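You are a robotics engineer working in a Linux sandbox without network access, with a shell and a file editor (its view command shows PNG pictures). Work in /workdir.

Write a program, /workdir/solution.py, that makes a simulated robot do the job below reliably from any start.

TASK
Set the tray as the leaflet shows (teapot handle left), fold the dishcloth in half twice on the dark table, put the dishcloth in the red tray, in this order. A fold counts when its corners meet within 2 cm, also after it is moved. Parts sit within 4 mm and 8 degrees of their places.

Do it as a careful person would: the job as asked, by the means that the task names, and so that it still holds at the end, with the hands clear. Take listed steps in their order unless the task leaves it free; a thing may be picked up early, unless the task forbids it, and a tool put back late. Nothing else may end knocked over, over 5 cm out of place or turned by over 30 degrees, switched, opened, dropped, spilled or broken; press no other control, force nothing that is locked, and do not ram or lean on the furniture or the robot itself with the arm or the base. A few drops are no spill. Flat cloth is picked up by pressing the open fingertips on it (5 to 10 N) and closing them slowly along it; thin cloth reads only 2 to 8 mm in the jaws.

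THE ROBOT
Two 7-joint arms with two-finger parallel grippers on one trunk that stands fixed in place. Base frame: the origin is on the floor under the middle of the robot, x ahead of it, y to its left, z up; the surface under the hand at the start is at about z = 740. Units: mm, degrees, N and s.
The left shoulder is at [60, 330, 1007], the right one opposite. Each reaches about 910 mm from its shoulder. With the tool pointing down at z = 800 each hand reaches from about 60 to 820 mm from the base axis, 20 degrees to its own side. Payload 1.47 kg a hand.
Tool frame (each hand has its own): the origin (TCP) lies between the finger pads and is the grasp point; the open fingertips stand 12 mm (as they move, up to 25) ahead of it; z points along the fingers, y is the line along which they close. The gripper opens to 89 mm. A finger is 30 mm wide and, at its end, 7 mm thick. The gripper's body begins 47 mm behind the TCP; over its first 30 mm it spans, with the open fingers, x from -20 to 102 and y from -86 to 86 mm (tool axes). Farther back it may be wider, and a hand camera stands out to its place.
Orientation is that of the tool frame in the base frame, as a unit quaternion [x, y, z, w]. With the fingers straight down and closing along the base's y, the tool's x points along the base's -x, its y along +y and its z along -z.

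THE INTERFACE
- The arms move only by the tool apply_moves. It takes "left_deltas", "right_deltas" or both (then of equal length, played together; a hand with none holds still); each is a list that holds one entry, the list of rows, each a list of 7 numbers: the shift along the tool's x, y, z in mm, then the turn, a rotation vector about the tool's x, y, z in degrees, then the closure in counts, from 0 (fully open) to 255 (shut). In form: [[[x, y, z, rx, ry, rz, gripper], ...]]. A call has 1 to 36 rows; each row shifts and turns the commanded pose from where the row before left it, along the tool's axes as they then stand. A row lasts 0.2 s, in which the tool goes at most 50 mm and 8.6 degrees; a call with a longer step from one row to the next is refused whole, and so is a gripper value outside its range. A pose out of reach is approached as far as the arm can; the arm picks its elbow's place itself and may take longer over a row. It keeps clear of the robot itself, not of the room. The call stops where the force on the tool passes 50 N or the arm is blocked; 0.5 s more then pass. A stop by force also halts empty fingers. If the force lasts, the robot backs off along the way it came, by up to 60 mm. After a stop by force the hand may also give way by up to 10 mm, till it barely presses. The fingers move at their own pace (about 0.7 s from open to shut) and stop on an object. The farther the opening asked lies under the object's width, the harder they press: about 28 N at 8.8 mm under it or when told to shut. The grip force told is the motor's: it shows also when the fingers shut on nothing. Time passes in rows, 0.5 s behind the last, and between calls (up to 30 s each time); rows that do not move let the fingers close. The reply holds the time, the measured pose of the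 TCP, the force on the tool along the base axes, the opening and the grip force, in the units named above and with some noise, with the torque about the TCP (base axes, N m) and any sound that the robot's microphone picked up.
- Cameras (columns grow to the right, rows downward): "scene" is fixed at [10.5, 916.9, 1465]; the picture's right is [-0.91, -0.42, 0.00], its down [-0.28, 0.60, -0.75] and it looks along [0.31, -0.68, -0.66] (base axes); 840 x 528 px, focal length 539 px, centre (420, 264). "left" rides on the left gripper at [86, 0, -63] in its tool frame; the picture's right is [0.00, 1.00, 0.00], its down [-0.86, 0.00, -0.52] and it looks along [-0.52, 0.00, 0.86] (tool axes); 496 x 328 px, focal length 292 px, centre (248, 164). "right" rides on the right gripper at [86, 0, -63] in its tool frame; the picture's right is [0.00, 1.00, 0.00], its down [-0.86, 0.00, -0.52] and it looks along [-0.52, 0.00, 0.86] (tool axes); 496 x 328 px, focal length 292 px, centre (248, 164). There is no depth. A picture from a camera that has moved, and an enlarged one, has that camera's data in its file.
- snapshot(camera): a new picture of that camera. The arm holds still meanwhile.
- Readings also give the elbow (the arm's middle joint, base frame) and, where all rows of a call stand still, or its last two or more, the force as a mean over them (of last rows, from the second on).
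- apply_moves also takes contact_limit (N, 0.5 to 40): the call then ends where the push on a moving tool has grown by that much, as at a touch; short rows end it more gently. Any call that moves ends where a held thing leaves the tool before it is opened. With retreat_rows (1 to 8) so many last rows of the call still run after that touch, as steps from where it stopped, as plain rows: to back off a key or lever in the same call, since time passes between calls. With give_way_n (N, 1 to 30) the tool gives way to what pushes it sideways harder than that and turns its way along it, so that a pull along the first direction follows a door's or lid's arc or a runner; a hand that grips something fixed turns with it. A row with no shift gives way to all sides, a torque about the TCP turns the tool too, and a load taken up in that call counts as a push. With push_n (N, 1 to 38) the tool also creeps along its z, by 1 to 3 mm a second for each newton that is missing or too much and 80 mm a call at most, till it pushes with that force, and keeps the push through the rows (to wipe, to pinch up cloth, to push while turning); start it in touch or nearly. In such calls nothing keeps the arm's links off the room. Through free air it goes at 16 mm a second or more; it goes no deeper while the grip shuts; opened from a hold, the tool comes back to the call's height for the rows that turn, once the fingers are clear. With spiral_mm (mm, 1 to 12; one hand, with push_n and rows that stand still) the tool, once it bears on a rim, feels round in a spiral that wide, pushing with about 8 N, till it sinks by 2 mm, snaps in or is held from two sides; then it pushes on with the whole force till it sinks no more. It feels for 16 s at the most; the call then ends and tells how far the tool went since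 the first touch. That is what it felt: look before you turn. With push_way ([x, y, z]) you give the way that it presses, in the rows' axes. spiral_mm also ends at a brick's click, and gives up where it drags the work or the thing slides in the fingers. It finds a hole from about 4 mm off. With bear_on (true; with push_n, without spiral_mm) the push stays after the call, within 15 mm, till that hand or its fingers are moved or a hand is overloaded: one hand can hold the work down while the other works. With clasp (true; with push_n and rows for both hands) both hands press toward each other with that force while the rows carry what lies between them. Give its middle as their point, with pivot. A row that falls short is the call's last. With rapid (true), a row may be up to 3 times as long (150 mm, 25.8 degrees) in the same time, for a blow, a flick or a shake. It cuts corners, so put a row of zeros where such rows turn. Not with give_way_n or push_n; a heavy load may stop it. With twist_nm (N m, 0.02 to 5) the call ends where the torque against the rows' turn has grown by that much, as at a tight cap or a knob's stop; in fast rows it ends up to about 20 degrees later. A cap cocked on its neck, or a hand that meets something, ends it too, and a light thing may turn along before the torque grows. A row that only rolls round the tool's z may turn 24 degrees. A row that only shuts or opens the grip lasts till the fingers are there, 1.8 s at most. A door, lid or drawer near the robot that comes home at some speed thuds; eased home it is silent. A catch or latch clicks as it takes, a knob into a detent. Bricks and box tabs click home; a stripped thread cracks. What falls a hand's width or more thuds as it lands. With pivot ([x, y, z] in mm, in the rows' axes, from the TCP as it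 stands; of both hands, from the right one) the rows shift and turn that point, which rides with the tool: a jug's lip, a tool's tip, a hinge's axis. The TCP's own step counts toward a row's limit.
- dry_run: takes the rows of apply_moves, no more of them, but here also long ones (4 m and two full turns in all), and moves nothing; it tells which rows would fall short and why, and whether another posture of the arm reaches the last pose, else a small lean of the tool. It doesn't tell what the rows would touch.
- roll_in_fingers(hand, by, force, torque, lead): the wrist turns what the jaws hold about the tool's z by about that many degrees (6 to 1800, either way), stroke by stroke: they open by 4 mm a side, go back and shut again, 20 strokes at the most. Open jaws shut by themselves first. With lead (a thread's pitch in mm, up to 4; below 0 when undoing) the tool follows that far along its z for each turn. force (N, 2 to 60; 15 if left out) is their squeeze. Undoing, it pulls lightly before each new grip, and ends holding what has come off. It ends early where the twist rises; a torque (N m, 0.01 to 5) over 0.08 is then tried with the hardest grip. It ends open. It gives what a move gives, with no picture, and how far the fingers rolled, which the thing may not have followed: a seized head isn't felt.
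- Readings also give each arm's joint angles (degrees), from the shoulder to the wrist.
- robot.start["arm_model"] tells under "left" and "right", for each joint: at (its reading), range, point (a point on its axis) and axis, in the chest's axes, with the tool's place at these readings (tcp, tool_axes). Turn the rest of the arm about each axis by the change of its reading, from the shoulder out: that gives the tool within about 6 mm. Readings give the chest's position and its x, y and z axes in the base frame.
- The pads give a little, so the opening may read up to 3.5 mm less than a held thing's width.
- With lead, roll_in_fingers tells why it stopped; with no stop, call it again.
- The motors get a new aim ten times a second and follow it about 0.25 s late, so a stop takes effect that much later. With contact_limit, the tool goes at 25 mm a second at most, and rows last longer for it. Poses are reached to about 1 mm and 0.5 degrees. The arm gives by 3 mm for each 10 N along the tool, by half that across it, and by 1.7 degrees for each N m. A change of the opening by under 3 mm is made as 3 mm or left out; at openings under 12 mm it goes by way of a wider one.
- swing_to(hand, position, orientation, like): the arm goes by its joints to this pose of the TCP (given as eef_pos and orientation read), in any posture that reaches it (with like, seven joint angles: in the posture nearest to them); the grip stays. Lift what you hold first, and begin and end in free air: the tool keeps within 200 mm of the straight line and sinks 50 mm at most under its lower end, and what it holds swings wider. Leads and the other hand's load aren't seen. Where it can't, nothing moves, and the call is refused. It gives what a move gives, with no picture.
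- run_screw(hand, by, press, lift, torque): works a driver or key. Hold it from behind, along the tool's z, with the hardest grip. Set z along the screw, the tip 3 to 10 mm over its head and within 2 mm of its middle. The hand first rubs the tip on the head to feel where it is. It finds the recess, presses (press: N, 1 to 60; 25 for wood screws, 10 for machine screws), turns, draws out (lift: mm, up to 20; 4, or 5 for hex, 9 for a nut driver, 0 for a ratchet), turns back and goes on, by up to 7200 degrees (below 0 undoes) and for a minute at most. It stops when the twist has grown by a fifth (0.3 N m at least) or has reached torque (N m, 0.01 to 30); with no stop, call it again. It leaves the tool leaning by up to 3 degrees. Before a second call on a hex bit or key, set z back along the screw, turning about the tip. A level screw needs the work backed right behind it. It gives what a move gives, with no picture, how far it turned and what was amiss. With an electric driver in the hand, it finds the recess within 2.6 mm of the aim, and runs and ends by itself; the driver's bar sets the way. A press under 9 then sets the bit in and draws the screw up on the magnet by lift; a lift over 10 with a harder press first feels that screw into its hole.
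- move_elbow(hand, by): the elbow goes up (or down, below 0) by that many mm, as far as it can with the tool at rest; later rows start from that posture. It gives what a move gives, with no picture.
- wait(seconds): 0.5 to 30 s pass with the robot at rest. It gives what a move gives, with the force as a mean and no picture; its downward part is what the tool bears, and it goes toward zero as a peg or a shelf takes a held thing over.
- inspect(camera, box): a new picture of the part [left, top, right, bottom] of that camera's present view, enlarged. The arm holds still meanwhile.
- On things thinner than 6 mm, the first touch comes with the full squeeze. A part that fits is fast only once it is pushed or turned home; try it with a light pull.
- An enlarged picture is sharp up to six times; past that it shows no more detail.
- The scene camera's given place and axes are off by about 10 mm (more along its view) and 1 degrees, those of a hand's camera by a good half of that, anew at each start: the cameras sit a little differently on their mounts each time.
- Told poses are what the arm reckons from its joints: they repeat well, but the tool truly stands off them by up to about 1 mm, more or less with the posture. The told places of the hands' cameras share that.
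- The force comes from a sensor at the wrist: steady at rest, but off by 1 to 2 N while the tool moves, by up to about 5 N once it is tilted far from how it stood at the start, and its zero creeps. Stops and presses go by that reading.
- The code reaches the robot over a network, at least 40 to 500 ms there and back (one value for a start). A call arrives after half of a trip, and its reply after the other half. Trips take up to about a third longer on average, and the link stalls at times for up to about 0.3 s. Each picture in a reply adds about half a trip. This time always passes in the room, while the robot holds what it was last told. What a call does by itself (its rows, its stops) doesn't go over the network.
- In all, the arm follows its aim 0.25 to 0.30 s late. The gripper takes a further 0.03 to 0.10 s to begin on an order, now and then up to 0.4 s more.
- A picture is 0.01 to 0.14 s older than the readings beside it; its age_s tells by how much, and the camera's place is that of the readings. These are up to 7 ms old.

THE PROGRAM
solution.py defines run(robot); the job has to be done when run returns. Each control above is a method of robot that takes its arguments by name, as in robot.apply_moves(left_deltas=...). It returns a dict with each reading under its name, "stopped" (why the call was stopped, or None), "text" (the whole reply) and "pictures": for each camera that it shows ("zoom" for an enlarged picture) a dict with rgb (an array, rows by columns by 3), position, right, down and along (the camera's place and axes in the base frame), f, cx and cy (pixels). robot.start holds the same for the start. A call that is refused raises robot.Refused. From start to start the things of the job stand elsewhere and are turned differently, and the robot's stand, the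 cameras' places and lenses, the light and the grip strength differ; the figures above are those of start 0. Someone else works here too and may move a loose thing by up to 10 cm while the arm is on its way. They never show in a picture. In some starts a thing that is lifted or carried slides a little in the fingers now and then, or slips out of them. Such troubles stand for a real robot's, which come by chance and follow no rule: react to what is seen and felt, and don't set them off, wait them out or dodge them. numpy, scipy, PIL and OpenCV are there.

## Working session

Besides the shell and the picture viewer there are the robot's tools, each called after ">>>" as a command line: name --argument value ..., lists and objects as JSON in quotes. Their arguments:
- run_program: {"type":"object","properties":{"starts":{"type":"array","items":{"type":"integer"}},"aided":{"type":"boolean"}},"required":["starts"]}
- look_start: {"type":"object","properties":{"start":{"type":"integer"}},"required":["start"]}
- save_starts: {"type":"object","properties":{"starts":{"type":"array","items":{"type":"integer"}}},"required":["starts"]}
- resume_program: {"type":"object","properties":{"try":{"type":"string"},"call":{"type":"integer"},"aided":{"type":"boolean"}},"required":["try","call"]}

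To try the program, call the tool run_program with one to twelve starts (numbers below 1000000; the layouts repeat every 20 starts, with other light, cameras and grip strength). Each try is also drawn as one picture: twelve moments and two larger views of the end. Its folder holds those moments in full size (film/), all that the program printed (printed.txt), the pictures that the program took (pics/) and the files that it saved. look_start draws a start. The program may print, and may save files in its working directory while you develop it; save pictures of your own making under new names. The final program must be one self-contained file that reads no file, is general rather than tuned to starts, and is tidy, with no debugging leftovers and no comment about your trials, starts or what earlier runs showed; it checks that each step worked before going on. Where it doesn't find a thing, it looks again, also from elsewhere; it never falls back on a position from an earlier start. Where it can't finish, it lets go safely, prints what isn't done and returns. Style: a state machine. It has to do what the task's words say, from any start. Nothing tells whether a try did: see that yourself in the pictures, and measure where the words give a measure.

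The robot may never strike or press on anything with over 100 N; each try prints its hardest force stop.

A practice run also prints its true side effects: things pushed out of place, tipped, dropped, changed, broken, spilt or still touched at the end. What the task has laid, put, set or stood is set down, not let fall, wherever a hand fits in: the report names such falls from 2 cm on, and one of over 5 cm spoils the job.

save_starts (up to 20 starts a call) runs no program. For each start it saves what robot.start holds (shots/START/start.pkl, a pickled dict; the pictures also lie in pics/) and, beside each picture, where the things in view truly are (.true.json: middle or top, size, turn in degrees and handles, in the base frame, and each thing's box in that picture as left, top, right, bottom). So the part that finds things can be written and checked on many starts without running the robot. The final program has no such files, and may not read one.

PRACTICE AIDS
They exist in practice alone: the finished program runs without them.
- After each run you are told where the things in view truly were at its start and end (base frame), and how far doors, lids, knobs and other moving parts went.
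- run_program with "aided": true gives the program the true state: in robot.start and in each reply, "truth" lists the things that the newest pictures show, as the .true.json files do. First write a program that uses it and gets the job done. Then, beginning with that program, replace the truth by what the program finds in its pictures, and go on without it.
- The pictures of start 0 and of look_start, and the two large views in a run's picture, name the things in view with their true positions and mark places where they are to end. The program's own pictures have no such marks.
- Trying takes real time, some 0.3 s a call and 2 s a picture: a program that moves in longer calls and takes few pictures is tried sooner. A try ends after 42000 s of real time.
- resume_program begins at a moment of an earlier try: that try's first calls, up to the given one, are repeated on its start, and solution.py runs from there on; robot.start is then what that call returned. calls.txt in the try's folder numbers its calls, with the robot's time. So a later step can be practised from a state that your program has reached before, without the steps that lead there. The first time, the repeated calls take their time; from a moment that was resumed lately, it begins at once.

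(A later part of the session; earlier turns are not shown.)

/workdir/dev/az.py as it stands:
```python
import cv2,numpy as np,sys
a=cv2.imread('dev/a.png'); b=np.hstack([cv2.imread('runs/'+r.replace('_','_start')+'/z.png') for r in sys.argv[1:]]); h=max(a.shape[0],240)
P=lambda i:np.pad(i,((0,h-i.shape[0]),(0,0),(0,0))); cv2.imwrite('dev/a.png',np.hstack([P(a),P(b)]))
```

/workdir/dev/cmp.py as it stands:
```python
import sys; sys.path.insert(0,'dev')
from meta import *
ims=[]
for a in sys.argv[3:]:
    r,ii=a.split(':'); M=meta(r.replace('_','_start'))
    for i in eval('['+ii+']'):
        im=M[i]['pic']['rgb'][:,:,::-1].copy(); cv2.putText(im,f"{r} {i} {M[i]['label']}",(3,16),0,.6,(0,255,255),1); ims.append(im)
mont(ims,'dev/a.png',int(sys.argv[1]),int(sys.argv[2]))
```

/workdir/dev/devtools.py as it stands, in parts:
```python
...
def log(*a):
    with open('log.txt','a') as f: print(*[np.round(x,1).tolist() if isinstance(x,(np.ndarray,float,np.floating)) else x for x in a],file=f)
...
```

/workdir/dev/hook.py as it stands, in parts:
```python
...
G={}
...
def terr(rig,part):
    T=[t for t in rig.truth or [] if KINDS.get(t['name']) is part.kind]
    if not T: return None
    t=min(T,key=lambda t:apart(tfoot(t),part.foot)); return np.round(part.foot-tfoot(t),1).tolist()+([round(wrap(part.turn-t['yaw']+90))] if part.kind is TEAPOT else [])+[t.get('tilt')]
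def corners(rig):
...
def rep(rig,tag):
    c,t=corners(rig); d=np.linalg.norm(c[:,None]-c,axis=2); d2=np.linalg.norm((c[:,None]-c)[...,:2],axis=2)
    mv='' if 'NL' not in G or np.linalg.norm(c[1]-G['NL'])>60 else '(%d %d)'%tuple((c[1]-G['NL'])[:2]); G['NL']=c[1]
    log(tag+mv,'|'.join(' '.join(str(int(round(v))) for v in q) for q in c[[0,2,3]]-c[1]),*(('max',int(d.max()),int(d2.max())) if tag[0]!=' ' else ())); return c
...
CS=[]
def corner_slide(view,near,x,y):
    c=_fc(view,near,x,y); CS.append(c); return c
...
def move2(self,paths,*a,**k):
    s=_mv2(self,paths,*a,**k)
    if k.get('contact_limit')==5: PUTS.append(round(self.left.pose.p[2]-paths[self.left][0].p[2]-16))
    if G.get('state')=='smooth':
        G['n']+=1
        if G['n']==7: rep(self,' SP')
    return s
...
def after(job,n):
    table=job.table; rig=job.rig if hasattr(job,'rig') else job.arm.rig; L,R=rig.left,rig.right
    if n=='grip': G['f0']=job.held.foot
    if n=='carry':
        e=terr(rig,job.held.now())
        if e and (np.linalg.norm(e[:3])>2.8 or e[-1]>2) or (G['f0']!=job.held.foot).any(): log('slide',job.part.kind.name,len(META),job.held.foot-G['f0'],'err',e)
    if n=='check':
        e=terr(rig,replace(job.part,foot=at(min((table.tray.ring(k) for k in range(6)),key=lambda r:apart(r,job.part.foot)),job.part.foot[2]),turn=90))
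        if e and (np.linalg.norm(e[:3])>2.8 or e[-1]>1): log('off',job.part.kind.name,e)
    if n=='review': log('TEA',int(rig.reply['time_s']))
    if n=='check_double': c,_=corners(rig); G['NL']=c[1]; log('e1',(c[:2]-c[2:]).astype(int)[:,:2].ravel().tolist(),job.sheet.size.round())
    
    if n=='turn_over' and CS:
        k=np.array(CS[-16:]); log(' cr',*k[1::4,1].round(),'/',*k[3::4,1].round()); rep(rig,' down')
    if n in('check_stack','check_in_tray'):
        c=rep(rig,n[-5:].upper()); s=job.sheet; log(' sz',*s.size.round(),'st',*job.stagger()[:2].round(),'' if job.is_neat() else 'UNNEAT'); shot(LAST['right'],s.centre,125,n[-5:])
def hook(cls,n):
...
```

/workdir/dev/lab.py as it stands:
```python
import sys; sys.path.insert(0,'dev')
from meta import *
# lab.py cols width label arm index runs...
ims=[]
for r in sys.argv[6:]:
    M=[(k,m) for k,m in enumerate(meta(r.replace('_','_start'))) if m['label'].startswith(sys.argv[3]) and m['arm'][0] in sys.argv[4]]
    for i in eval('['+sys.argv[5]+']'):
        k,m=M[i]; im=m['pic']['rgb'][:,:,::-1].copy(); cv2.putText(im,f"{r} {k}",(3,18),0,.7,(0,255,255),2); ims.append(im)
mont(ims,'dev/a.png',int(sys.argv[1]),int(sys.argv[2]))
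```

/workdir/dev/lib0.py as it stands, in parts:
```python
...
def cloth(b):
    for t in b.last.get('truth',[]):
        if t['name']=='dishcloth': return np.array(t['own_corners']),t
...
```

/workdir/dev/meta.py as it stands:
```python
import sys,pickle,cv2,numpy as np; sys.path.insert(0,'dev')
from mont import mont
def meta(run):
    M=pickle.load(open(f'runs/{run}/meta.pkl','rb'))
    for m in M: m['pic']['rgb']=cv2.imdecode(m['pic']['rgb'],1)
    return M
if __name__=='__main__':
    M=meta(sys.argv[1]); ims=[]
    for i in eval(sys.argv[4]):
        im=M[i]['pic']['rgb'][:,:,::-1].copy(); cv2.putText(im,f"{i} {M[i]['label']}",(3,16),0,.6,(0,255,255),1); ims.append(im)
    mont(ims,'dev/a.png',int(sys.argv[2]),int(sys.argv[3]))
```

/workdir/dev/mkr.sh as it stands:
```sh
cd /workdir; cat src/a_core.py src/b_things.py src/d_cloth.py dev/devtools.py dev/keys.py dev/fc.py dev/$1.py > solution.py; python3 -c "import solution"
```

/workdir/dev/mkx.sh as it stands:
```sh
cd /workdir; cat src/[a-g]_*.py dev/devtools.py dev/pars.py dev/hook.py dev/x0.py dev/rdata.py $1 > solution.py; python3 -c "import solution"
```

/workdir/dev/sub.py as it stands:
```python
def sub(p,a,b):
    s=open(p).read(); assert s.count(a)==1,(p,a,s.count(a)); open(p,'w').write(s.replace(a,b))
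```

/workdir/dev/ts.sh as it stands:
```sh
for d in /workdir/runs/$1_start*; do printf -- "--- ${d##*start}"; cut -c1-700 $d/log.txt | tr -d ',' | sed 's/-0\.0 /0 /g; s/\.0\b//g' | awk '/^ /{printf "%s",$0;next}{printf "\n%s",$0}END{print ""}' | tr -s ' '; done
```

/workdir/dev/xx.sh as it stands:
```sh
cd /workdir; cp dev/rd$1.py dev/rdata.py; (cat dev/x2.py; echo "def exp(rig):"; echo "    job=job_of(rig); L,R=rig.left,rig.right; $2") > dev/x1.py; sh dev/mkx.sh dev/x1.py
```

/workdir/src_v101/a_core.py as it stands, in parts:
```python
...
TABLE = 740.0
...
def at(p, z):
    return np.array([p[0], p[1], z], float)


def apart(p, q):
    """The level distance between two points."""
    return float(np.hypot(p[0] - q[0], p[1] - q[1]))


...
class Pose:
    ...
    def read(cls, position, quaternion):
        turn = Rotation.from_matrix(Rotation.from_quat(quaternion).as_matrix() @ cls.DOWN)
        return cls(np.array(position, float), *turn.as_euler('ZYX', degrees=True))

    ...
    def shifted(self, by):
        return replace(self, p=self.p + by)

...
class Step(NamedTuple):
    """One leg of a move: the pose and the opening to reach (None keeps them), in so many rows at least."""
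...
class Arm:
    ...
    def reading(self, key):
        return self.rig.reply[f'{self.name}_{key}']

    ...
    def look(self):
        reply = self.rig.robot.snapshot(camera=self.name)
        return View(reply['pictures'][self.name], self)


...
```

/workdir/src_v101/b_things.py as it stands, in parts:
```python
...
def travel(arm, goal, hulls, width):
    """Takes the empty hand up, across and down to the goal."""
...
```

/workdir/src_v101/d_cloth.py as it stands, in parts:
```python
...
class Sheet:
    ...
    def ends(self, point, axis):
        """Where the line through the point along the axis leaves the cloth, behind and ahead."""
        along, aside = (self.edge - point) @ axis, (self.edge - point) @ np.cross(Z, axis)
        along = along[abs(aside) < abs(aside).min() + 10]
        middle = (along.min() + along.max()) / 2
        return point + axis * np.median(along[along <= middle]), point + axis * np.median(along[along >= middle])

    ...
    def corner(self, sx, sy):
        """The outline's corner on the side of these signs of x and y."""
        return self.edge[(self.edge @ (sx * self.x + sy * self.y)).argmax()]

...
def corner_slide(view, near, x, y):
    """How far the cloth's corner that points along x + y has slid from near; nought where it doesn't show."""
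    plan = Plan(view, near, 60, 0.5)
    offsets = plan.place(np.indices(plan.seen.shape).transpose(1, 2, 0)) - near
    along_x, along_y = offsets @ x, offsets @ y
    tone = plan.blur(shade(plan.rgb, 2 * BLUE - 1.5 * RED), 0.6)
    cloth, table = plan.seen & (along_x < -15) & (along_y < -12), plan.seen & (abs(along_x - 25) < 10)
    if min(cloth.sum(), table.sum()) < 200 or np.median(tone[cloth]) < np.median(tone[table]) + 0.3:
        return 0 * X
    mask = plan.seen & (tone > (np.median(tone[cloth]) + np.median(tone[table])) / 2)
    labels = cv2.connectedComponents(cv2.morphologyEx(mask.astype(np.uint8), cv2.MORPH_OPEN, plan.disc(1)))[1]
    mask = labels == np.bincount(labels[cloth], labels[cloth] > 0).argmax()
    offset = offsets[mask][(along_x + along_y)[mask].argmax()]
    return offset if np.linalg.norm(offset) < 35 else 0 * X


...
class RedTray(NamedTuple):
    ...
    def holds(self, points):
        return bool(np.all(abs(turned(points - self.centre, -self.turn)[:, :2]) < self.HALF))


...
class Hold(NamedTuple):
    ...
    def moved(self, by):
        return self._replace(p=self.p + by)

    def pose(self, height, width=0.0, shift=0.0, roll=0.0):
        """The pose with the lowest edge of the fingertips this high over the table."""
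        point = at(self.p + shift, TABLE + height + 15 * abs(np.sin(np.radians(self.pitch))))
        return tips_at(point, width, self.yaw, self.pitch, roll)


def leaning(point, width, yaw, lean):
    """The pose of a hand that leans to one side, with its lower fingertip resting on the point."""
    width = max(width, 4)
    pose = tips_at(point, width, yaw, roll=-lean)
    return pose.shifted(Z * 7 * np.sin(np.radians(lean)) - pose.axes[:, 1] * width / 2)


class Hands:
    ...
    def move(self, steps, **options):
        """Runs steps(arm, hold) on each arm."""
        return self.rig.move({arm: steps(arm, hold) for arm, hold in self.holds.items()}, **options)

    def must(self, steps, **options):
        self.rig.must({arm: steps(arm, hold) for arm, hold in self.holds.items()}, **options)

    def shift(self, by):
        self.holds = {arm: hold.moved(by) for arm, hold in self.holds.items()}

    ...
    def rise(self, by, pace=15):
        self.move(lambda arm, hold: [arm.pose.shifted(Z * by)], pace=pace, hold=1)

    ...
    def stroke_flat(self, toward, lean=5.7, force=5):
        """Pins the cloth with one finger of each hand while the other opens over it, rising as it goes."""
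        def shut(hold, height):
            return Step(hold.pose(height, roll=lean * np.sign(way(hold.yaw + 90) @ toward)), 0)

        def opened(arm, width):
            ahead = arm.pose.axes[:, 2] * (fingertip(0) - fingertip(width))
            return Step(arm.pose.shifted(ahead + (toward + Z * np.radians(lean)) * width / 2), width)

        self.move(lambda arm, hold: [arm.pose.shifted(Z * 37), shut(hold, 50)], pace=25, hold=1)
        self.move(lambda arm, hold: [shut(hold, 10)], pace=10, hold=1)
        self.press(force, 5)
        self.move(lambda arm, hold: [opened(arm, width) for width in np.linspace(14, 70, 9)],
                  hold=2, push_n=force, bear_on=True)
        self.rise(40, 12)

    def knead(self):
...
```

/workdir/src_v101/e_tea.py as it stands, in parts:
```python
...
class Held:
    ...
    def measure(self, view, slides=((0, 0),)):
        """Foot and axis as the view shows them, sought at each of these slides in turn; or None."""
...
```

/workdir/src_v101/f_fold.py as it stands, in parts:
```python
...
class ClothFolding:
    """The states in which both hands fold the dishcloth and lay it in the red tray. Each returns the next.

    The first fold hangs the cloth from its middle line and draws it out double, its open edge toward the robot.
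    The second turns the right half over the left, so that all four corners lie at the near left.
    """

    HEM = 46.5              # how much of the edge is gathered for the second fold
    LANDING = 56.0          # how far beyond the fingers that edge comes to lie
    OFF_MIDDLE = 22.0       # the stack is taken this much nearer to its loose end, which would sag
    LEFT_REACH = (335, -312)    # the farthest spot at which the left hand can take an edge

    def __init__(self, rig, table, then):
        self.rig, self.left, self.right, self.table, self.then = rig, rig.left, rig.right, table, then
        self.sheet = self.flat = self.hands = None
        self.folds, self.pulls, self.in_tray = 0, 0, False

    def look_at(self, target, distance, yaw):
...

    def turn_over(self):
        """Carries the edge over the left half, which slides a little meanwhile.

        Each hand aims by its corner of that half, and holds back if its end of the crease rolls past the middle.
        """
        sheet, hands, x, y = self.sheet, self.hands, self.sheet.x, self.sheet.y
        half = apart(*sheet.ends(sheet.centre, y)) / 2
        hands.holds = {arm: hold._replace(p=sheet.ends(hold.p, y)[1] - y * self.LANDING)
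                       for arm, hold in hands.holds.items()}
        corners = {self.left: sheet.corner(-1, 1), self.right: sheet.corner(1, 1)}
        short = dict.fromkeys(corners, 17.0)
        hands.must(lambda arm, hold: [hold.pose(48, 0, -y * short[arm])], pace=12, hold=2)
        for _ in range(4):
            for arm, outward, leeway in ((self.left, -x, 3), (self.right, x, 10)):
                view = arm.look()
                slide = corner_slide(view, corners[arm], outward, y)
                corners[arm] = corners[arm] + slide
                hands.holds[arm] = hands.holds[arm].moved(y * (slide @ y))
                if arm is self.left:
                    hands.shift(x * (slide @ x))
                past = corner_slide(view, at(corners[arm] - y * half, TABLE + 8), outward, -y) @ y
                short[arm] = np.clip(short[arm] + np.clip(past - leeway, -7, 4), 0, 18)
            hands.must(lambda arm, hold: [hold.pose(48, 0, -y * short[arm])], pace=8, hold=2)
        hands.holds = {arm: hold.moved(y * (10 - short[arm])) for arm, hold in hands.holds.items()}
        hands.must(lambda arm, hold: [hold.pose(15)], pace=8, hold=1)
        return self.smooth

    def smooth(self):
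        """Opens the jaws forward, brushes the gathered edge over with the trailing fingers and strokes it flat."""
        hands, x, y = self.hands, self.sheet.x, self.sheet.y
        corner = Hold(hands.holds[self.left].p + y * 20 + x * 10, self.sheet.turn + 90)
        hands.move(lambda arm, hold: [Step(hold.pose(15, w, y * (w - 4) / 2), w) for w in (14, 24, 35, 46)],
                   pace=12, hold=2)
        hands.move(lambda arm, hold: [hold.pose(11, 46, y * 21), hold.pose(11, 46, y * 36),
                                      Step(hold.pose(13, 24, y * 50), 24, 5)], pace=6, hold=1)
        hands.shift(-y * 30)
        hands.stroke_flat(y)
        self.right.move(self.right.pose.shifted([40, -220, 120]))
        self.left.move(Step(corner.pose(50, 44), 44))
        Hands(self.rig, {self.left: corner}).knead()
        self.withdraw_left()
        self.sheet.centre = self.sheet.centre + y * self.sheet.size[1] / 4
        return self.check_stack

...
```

>>> resume_program --try "101_start168" --call 213 --aided true

```text
start 168: the program ran to its end; ended at 420 s after 37 calls; force stops 0; side effects: none; picture: runs/117_start168/film.png
truly, at the start (base frame, mm): clay teapot middle [324.0, 327.0, 772.0], turned -3.0 degrees; tea strainer middle [302.0, 192.0, 758.0], turned 75.0 degrees; teapot lid middle [299.0, 106.0, 756.0], turned 96.0 degrees; green tea caddy middle [401.0, 210.0, 775.0], turned 91.0 degrees; caddy lid middle [417.0, 93.0, 750.0], turned -84.0 degrees; tasting cup middle [323.0, 465.0, 765.0], turned 72.0 degrees; tasting cup middle [492.0, 542.0, 765.0], turned -27.0 degrees; tasting cup middle [629.0, 555.0, 765.0], turned 134.0 degrees; tasting cup middle [429.0, 456.0, 765.0], turned -8.0 degrees; dishcloth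 middle [425.0, -88.0, 741.0], its own corners [[251.0, 57.0, 741.0], [248.0, -217.0, 741.0], [591.0, -227.0, 741.0], [594.0, 47.0, 742.0]], 100% lying open; dark table top [580.0, 50.0, 740.0], turned -90.0 degrees; towel basket top [450.0, -350.0, 745.0], turned -90.0 degrees; bamboo tea tray middle [535.0, 275.0, 748.0], turned -90.0 degrees; tea tray leaflet middle [762.0, 263.0, 873.0], turned -84.0 degrees
truly, at the end (base frame, mm): clay teapot middle [581.0, 321.0, 780.0], turned 179.0 degrees; teapot lid middle [569.0, 296.0, 823.0], turned 135.0 degrees; green tea caddy middle [575.0, 188.0, 783.0], turned 71.0 degrees; caddy lid middle [575.0, 188.0, 814.0], turned -114.0 degrees; tasting cup middle [482.0, 244.0, 773.0], turned -77.0 degrees; tasting cup middle [482.0, 308.0, 773.0], turned 73.0 degrees; tasting cup middle [483.0, 372.0, 773.0], turned 145.0 degrees; tasting cup middle [483.0, 180.0, 773.0], turned -48.0 degrees; dishcloth middle [418.0, -86.0, 750.0], its own corners [[332.0, -15.0, 741.0], [340.0, -37.0, 741.0], [351.0, -3.0, 741.0], [374.0, -17.0, 743.0]], 26% lying open; dark table top [580.0, 50.0, 740.0], turned -90.0 degrees; towel basket top [450.0, -350.0, 745.0], turned -90.0 degrees; bamboo tea tray middle [535.0, 275.0, 748.0], turned -90.0 degrees; red tray middle [450.0, -350.0, 755.0], turned -90.0 degrees; tea tray leaflet middle [762.0, 263.0, 873.0], turned -84.0 degrees
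```

```bash
cd /workdir; r=$(ls runs | tail -1 | cut -c1-3); sh dev/ts.sh $r; python3 dev/lab.py 3 300 m lr '*range(6)' ${r}_168; python3 dev/az.py ${r}_168
```

```text
--- 168
60 46 8 14 20 0 0 : 3/0 -3/2 > -4/5 -11/6 > -10/41 -16/33 > 4/49 -9/36 w 2.3 3.9
hang 9 -54 1|15 -45 -20|24 -10 -1 max 54 54
laid 7 -21 0|18 13 0|45 -2 2 max 45 45
REL(-2 1) 8 -22 0|19 12 0|42 -2 2 max 42 42
```

View /workdir/dev/a.png

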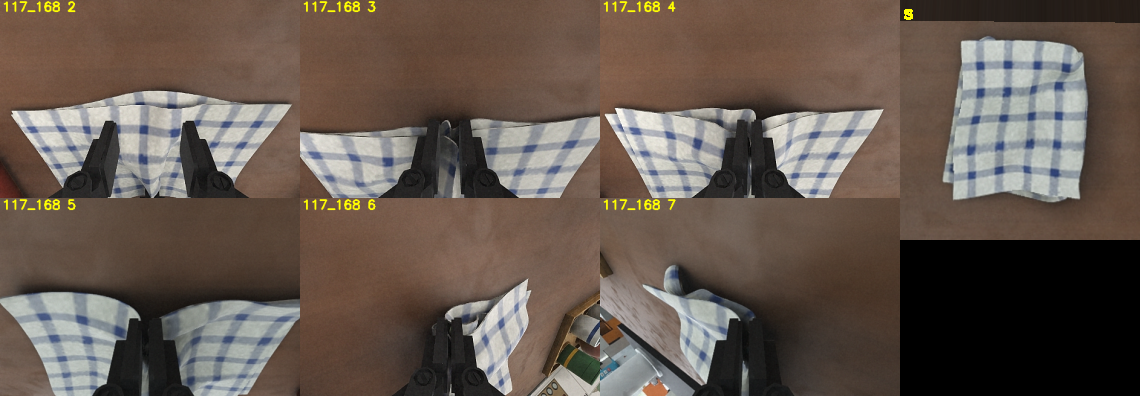

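```bash
cd /workdir; sh dev/xx.sh 171 "h,y=held2(job); job.sheet.y=y; job.sheet.x=np.cross(y,Z); job.sheet.turn=L.pose.yaw; trace(rig,[R]); R.look('smooth'); job.smooth(); top(rig,'t')"
```

```text
(no output)
```

>>> resume_program --try "101_start171" --call 239 --aided true

```text
start 171: the program ran to its end; ended at 451 s after 46 calls; force stops 0; side effects: none; picture: runs/118_start171/film.png
truly, at the start (base frame, mm): clay teapot middle [415.0, 356.0, 772.0], turned -3.0 degrees; tea strainer middle [331.0, 190.0, 758.0], turned 95.0 degrees; teapot lid middle [345.0, 109.0, 756.0], turned 84.0 degrees; green tea caddy middle [442.0, 223.0, 775.0], turned 100.0 degrees; caddy lid middle [576.0, 94.0, 750.0], turned 160.0 degrees; tasting cup middle [613.0, 477.0, 765.0], turned -10.0 degrees; tasting cup middle [518.0, 539.0, 765.0], turned 152.0 degrees; tasting cup middle [681.0, 586.0, 765.0], turned -40.0 degrees; tasting cup middle [411.0, 516.0, 765.0], turned 85.0 degrees; dishcloth middle [469.0, -90.0, 741.0], its own corners [[296.0, 56.0, 741.0], [292.0, -218.0, 741.0], [634.0, -228.0, 741.0], [638.0, 45.0, 742.0]], 100% lying open; dark table top [630.0, 50.0, 740.0], turned -90.0 degrees; towel basket top [500.0, -350.0, 745.0], turned -90.0 degrees; bamboo tea tray middle [585.0, 275.0, 748.0], turned -90.0 degrees
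truly, at the end (base frame, mm): clay teapot middle [631.0, 322.0, 780.0], turned 180.0 degrees; tea strainer middle [620.0, 296.0, 796.0], turned 141.0 degrees; teapot lid middle [620.0, 296.0, 823.0], turned 126.0 degrees; green tea caddy middle [625.0, 187.0, 783.0], turned 80.0 degrees; caddy lid middle [626.0, 187.0, 814.0], turned -133.0 degrees; tasting cup middle [533.0, 179.0, 773.0], turned -40.0 degrees; tasting cup middle [533.0, 243.0, 773.0], turned 33.0 degrees; tasting cup middle [533.0, 372.0, 773.0], turned 30.0 degrees; tasting cup middle [532.0, 307.0, 773.0], turned -175.0 degrees; dishcloth middle [414.0, 9.0, 745.0], its own corners [[326.0, 73.0, 743.0], [337.0, 83.0, 754.0], [342.0, 71.0, 754.0], [338.0, 71.0, 741.0]], 29% lying open; dark table top [630.0, 50.0, 740.0], turned -90.0 degrees; towel basket top [500.0, -350.0, 745.0], turned -90.0 degrees; bamboo tea tray middle [585.0, 275.0, 748.0], turned -90.0 degrees; red tray middle [500.0, -350.0, 755.0], turned -90.0 degrees
```

```bash
cd /workdir; sh dev/ts.sh 118; python3 dev/lab.py 4 290 smooth r 0,1,2,3,5,6,7,-1 118_171; python3 dev/az.py 118_171
```

```text
--- 171 down 1 -63 16|13 -63 12|12 -2 -2 sm12(0 1) 16 -40 30|22 -41 18|13 -3 -2 sm13(0 0) 11 -1 18|19 -16 20|13 -3 -1 sm50(1 0) 10 7 12|18 -16 19|12 -3 -2 sm9(0 0) 10 7 12|18 -16 19|12 -3 -2 sm4(-1 -1) 11 8 12|19 -14 19|12 -2 -2 sm1(-3 -3) 11 10 10|19 -8 17|12 -2 -2 SP(1 3) 10 9 11|18 -11 18|12 -2 -2 sm39(0 0) 10 9 11|18 -11 18|12 -2 -2 sm48(0 0) 10 9 11|18 -11 18|12 -2 -2 sm17(0 0) 10 9 11|18 -11 18|12 -2 -2 sm3(0 0) 11 9 10|18 -3 11|12 -2 -2 sm3(-3 0) 11 9 10|17 -2 8|13 -3 -2 sm61(0 0) 11 10 11|16 -2 11|12 -2 -2
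```

View /workdir/dev/a.png

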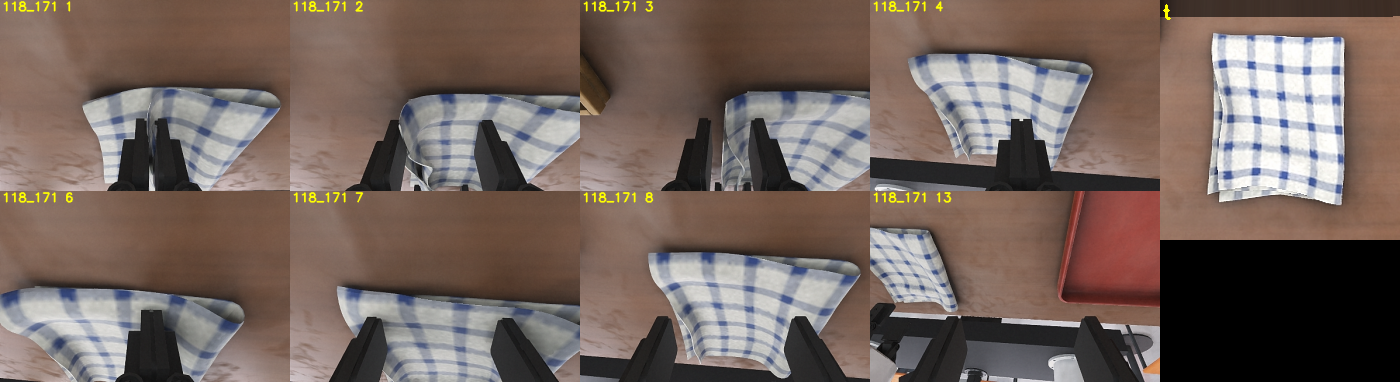

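```bash
cd /workdir; sh dev/xx.sh 171 "L.look('job'); log(R.pose.p,R.width,R.reading('force')); R.move(Step(width=89),hold=2); R.look('job'); rep(rig,'o'); R.move(R.pose.shifted([0,0,30]),pace=10); R.look('job'); rep(rig,'u')"
```

```text
(no output)
```

>>> resume_program --try "101_start171" --call 247 --aided true

```text
start 171: the program ran to its end; ended at 421 s after 9 calls; force stops 0; side effects: none; picture: runs/119_start171/film.png
truly, at the start (base frame, mm): clay teapot middle [415.0, 356.0, 772.0], turned -3.0 degrees; tea strainer middle [331.0, 190.0, 758.0], turned 95.0 degrees; teapot lid middle [345.0, 109.0, 756.0], turned 84.0 degrees; green tea caddy middle [442.0, 223.0, 775.0], turned 100.0 degrees; caddy lid middle [576.0, 94.0, 750.0], turned 160.0 degrees; tasting cup middle [613.0, 477.0, 765.0], turned -10.0 degrees; tasting cup middle [518.0, 539.0, 765.0], turned 152.0 degrees; tasting cup middle [681.0, 586.0, 765.0], turned -40.0 degrees; tasting cup middle [411.0, 516.0, 765.0], turned 85.0 degrees; dishcloth middle [469.0, -90.0, 741.0], its own corners [[296.0, 56.0, 741.0], [292.0, -218.0, 741.0], [634.0, -228.0, 741.0], [638.0, 45.0, 742.0]], 100% lying open; dark table top [630.0, 50.0, 740.0], turned -90.0 degrees; towel basket top [500.0, -350.0, 745.0], turned -90.0 degrees; bamboo tea tray middle [585.0, 275.0, 748.0], turned -90.0 degrees
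truly, at the end (base frame, mm): green tea caddy middle [625.0, 187.0, 783.0], turned 80.0 degrees; dishcloth middle [421.0, 12.0, 745.0], its own corners [[325.0, 72.0, 742.0], [354.0, 93.0, 751.0], [364.0, 74.0, 761.0], [338.0, 70.0, 741.0]], 29% lying open; dark table top [630.0, 50.0, 740.0], turned -90.0 degrees; towel basket top [500.0, -350.0, 745.0], turned -90.0 degrees; bamboo tea tray middle [585.0, 275.0, 748.0], turned -90.0 degrees; red tray middle [500.0, -350.0, 755.0], turned -90.0 degrees; tea tray leaflet middle [826.0, 205.0, 873.0], turned -78.0 degrees
```

```bash
cd /workdir; sh dev/ts.sh 119; python3 dev/lab.py 4 360 job lr 0,1,2,3 119_171
```

```text
--- 171
[477.5 18.3 800.2] 70.5 [0.1 -0.1 -0.7]
o 29 21 9|39 2 19|13 -2 -1 max 43 39
u(0 0) 29 21 9|39 2 19|13 -2 -1 max 43 39
```

View /workdir/dev/a.png

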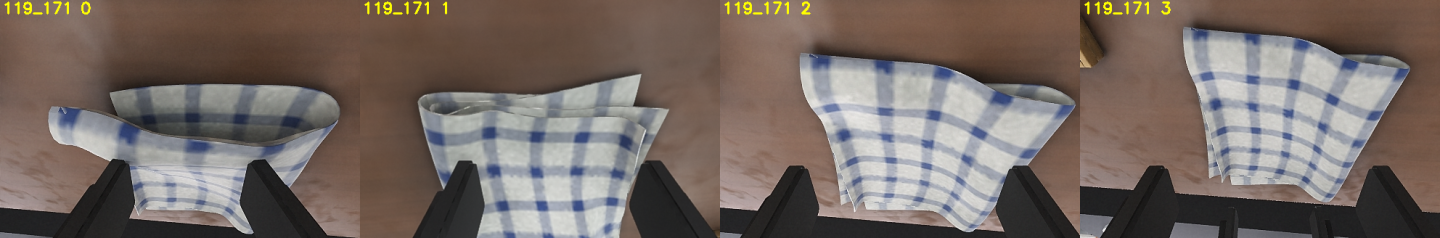

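```bash
cd /workdir; python3 - <<'E'
exec(open('dev/sub.py').read())
p='src/f_fold.py'; s=open(p).read()
a=s.index('    def turn_over(self):'); b=s.index('    def smooth(self):')
s=s[:a]+'''    def turn_over(self):
        """Carries the edge over the left half, which slides a little meanwhile.

        Each hand then creeps on till it sees that its end of the crease has rolled to the middle of the cloth.
        """
        sheet, hands, x, y = self.sheet, self.hands, self.sheet.x, self.sheet.y
        half = apart(*sheet.ends(sheet.centre, y)) / 2
        hands.holds = {arm: hold._replace(p=sheet.ends(hold.p, y)[1] - y * (self.LANDING + 22))
                       for arm, hold in hands.holds.items()}
        corners = {self.left: sheet.corner(-1, 1), self.right: sheet.corner(1, 1)}
        hands.must(lambda arm, hold: [hold.pose(48)], pace=12, hold=2)
        for _ in range(8):
            steps = []
            for arm, outward, aim in ((self.left, -x, self.CREASE_AIMS[0]), (self.right, x, self.CREASE_AIMS[1])):
                view = arm.look()
                slide = corner_slide(view, corners[arm], outward, y)
                if slide is not None:
                    corners[arm] = corners[arm] + slide
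                    hands.shift(x * (slide @ x) * (arm is self.left))
                short = (corners[arm] - hands.holds[arm].p) @ y - self.LANDING
                past = corner_slide(view, at(corners[arm] - y * half, TABLE + 8), outward, -y)
                wanted = short - 5 if past is None else 1.4 * (aim - past @ y)
                steps.append(np.clip(np.clip(wanted, short - 28, short + 8), -3, 12))
                hands.holds[arm] = hands.holds[arm].moved(y * steps[-1])
            hands.must(lambda arm, hold: [hold.pose(48)], pace=8, hold=2)
            if max(steps) < 2:
                break
        hands.shift(y * 10)
        hands.must(lambda arm, hold: [hold.pose(15)], pace=8, hold=1)
        return self.smooth

'''+s[b:]
open(p,'w').write(s)
sub(p,"    OFF_MIDDLE = 22.0 ","    CREASE_AIMS = (-3, 8)   # where the raised crease's near and far ends show, from the middle, when they are right\n    OFF_MIDDLE = 35.0 ")
p='src/d_cloth.py'
sub(p,"slid from near; nought where it doesn't show.","slid from near; None where it doesn't show.")
sub(p,"0.3:\n        return 0 * X","0.3:\n        return None")
sub(p,"< 35 else 0 * X","< 35 else None")
sub(p,"        self.rise(40, 12)\n","        self.move(lambda arm, hold: [arm.pose.shifted(Z * 14), Step(width=84), Step(width=74), arm.pose.shifted(Z * 50)],\n                  pace=12, hold=1)\n")
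sub('dev/hook.py',"k=np.array(CS[-16:]); log(' cr',*k[1::4,1].round(),'/',*k[3::4,1].round());","k=np.array([[99]*3 if c is None else c for c in CS]); CS.clear(); log(' cr',*k[1::4,1].round(),'/',*k[3::4,1].round(),*(['lost',*np.nonzero(k[::2,1]==99)[0]] if (k[::2,1]==99).any() else []));")
sub('dev/hook.py',"if G['n']==7: rep(self,' SP')","pass")
E
sh dev/xx.sh 168 "job.measure(job.sheet.centre,330,9); trace(rig,[R]); go(job.take_stack,'knead'); top(rig,'t')"
```

```text
(no output)
```

>>> resume_program --try "101_start168" --call 258 --aided true

```text
start 168: the program ran to its end; ended at 478 s after 29 calls; force stops 0; side effects: none; picture: runs/120_start168/film.png
truly, at the start (base frame, mm): clay teapot middle [324.0, 327.0, 772.0], turned -3.0 degrees; tea strainer middle [302.0, 192.0, 758.0], turned 75.0 degrees; teapot lid middle [299.0, 106.0, 756.0], turned 96.0 degrees; green tea caddy middle [401.0, 210.0, 775.0], turned 91.0 degrees; caddy lid middle [417.0, 93.0, 750.0], turned -84.0 degrees; tasting cup middle [323.0, 465.0, 765.0], turned 72.0 degrees; tasting cup middle [492.0, 542.0, 765.0], turned -27.0 degrees; tasting cup middle [629.0, 555.0, 765.0], turned 134.0 degrees; tasting cup middle [429.0, 456.0, 765.0], turned -8.0 degrees; dishcloth middle [425.0, -88.0, 741.0], its own corners [[251.0, 57.0, 741.0], [248.0, -217.0, 741.0], [591.0, -227.0, 741.0], [594.0, 47.0, 742.0]], 100% lying open; dark table top [580.0, 50.0, 740.0], turned -90.0 degrees; towel basket top [450.0, -350.0, 745.0], turned -90.0 degrees; bamboo tea tray middle [535.0, 275.0, 748.0], turned -90.0 degrees; tea tray leaflet middle [762.0, 263.0, 873.0], turned -84.0 degrees
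truly, at the end (base frame, mm): clay teapot middle [581.0, 321.0, 780.0], turned 179.0 degrees; teapot lid middle [569.0, 296.0, 823.0], turned 135.0 degrees; green tea caddy middle [575.0, 188.0, 783.0], turned 71.0 degrees; caddy lid middle [575.0, 188.0, 814.0], turned -114.0 degrees; tasting cup middle [482.0, 244.0, 773.0], turned -77.0 degrees; tasting cup middle [482.0, 308.0, 773.0], turned 73.0 degrees; tasting cup middle [483.0, 372.0, 773.0], turned 145.0 degrees; tasting cup middle [483.0, 180.0, 773.0], turned -48.0 degrees; dishcloth middle [442.0, -346.0, 749.0], its own corners [[344.0, -290.0, 746.0], [356.0, -290.0, 756.0], [355.0, -312.0, 756.0], [356.0, -284.0, 746.0]], 28% lying open; dark table top [580.0, 50.0, 740.0], turned -90.0 degrees; towel basket top [450.0, -350.0, 745.0], turned -90.0 degrees; red tray middle [450.0, -350.0, 755.0], turned -90.0 degrees; bamboo tea tray middle [535.0, 275.0, 748.0], turned -90.0 degrees; tea tray leaflet middle [762.0, 263.0, 873.0], turned -84.0 degrees
```

```bash
cd /workdir; sh dev/ts.sh 120; python3 dev/lab.py 2 360 lay_in r 0,1 120_168; python3 dev/az.py 120_168; cp dev/a.png dev/b.png; python3 dev/cmp.py 4 240 101_170:64,65,66,67; python3 -c "
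import cv2,numpy as np
cv2.imwrite('dev/a.png',np.vstack([cv2.imread('dev/b.png'),cv2.imread('dev/a.png')]))"
```

```text
--- 168 ta15 15 3 5|12 -12 4|11 -3 -1 ta7(0 0) 15 3 5|12 -12 4|11 -3 -1 ta0(1 11) 13 2 7|8 -17 7|11 -3 -1 la42 11 0 9|12 -23 11|11 6 -1 la16(-1 -13) 11 0 9|12 -23 11|11 6 -1 la80(0 3) 12 0 10|11 -22 10|12 6 0
```

View /workdir/dev/a.png

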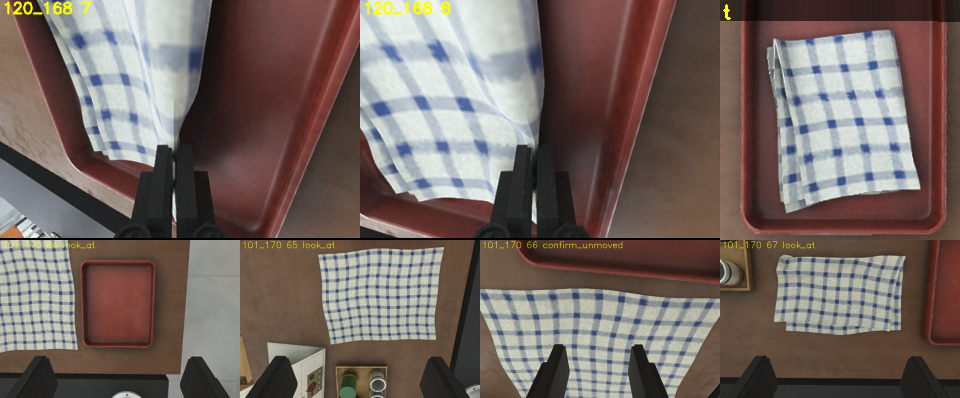

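```bash
cd /workdir; cat >> dev/x2.py <<'E'
def yy(rig):
    c,_=corners(rig); d=c-c[1]; return '%d %d %d'%tuple(d[[0,2,3],1].round()),c[1]
SC=((-10,55,12,0),(4,55,12,0),(10,40,42,0),(13,22,42,0),(22,0,42,0))
def scoop(job,path=SC,lev=0.,off=0,lift=55):
    rig=job.rig; arm=R=rig.right; sheet=job.measure(at(corners(rig)[1]['centre'],TABLE),330,9); crease=sheet.ends(sheet.centre-sheet.x*off,sheet.y)[0]; a,p0=yy(rig)
    def step(depth,width,lean,height): return Step(leaning(at(crease+sheet.y*depth,TABLE+height),width,sheet.turn+180,lean),width)
    f=path[0][:3]; job.travel(arm,step(*f,80).pose,f[1]); arm.must(step(*f,6),pace=15,hold=2); arm.move(step(*f,-6),pace=1,contact_limit=3)
    level=arm.pose.p[2]-step(*f,0).pose.p[2]; F=[]
    for d,w,l,h in path: arm.move(step(d,w,l,level+lev+h),pace=3,hold=1); R.look('beak'); F.append(round(R.reading('force')[2]))
    w=R.width; b,p1=yy(rig); mv=(p1-p0)[1]; d=path[-1][0]
    arm.move(step(d+8,0,42,lift),step(d-mv-6,0,15,8),pace=8,hold=1)
    arm.move(Step(step(d-mv-6,25,15,8).pose,25,3),step(d-mv-19,25,15,36),step(d-mv-26,25,10,80),pace=6,hold=1)
    log('lev',level,'f',*F,'w',w,'mv',int(mv),':',a,'>',b,'>',yy(rig)[0])
E
sh dev/xx.sh 168 "scoop(job,off=25); scoop(job,off=0); scoop(job,off=40)"
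```

```text
(no output)
```

>>> resume_program --try "101_start168" --call 258 --aided true

```text
start 168: the program ran to its end; ended at 526 s after 65 calls; force stops 0; side effects: none; picture: runs/121_start168/film.png
truly, at the start (base frame, mm): clay teapot middle [324.0, 327.0, 772.0], turned -3.0 degrees; tea strainer middle [302.0, 192.0, 758.0], turned 75.0 degrees; teapot lid middle [299.0, 106.0, 756.0], turned 96.0 degrees; green tea caddy middle [401.0, 210.0, 775.0], turned 91.0 degrees; caddy lid middle [417.0, 93.0, 750.0], turned -84.0 degrees; tasting cup middle [323.0, 465.0, 765.0], turned 72.0 degrees; tasting cup middle [492.0, 542.0, 765.0], turned -27.0 degrees; tasting cup middle [629.0, 555.0, 765.0], turned 134.0 degrees; tasting cup middle [429.0, 456.0, 765.0], turned -8.0 degrees; dishcloth middle [425.0, -88.0, 741.0], its own corners [[251.0, 57.0, 741.0], [248.0, -217.0, 741.0], [591.0, -227.0, 741.0], [594.0, 47.0, 742.0]], 100% lying open; dark table top [580.0, 50.0, 740.0], turned -90.0 degrees; towel basket top [450.0, -350.0, 745.0], turned -90.0 degrees; bamboo tea tray middle [535.0, 275.0, 748.0], turned -90.0 degrees; tea tray leaflet middle [762.0, 263.0, 873.0], turned -84.0 degrees
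truly, at the end (base frame, mm): clay teapot middle [581.0, 321.0, 780.0], turned 179.0 degrees; tea strainer middle [569.0, 296.0, 796.0], turned 105.0 degrees; teapot lid middle [569.0, 296.0, 823.0], turned 135.0 degrees; green tea caddy middle [575.0, 188.0, 783.0], turned 71.0 degrees; caddy lid middle [575.0, 188.0, 814.0], turned -114.0 degrees; tasting cup middle [482.0, 244.0, 773.0], turned -77.0 degrees; tasting cup middle [482.0, 308.0, 773.0], turned 73.0 degrees; tasting cup middle [483.0, 372.0, 773.0], turned 145.0 degrees; tasting cup middle [483.0, 180.0, 773.0], turned -48.0 degrees; dishcloth middle [396.0, -32.0, 744.0], its own corners [[310.0, 42.0, 742.0], [320.0, 41.0, 750.0], [314.0, 9.0, 751.0], [320.0, 39.0, 741.0]], 28% lying open; dark table top [580.0, 50.0, 740.0], turned -90.0 degrees; towel basket top [450.0, -350.0, 745.0], turned -90.0 degrees; bamboo tea tray middle [535.0, 275.0, 748.0], turned -90.0 degrees; red tray middle [450.0, -350.0, 755.0], turned -90.0 degrees; tea tray leaflet middle [762.0, 263.0, 873.0], turned -84.0 degrees
```

```bash
cd /workdir; sh dev/ts.sh 121; python3 dev/lab.py 4 340 beak r 1,2,3,4 121_168
```

```text
--- 168
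lev -0.9 f 0 0 0 0 3 w 6.8 mv 5 : 3 -12 -3 > 1 -24 -3 > -3 -28 -3
lev -0.8 f 0 1 0 0 4 w 3.9 mv 1 : -3 -28 -3 > -2 -32 -3 > -1 -31 -3
lev -0.9 f 0 0 0 1 6 w 3.6 mv 1 : -1 -31 -3 > -1 -34 -4 > -1 -33 -3
```

View /workdir/dev/a.png

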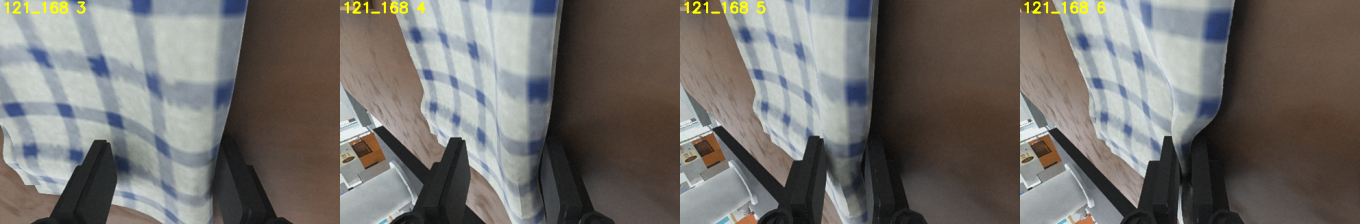

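```bash
cd /workdir; ls; wc -l src/*; cat dev/mk.sh dev/rel.sh; cat dev/pars.py
```

```text
dev
pics
runs
shots
solution.py
src
src_v101
src_v92
start0
  358 src/a_core.py
  195 src/b_things.py
  215 src/c_sight.py
  308 src/d_cloth.py
  365 src/e_tea.py
  320 src/f_fold.py
   30 src/g_run.py
 1791 total
cd /workdir; cat src/[a-g]_*.py dev/devtools.py dev/pars.py dev/hook.py > solution.py; python3 -c "import solution"
cd /workdir; cat src/[a-g]_*.py > solution.py; python3 -c "import solution"
CLOTH_ONLY=False
PARS=[{}]
PATIENCE=3
```

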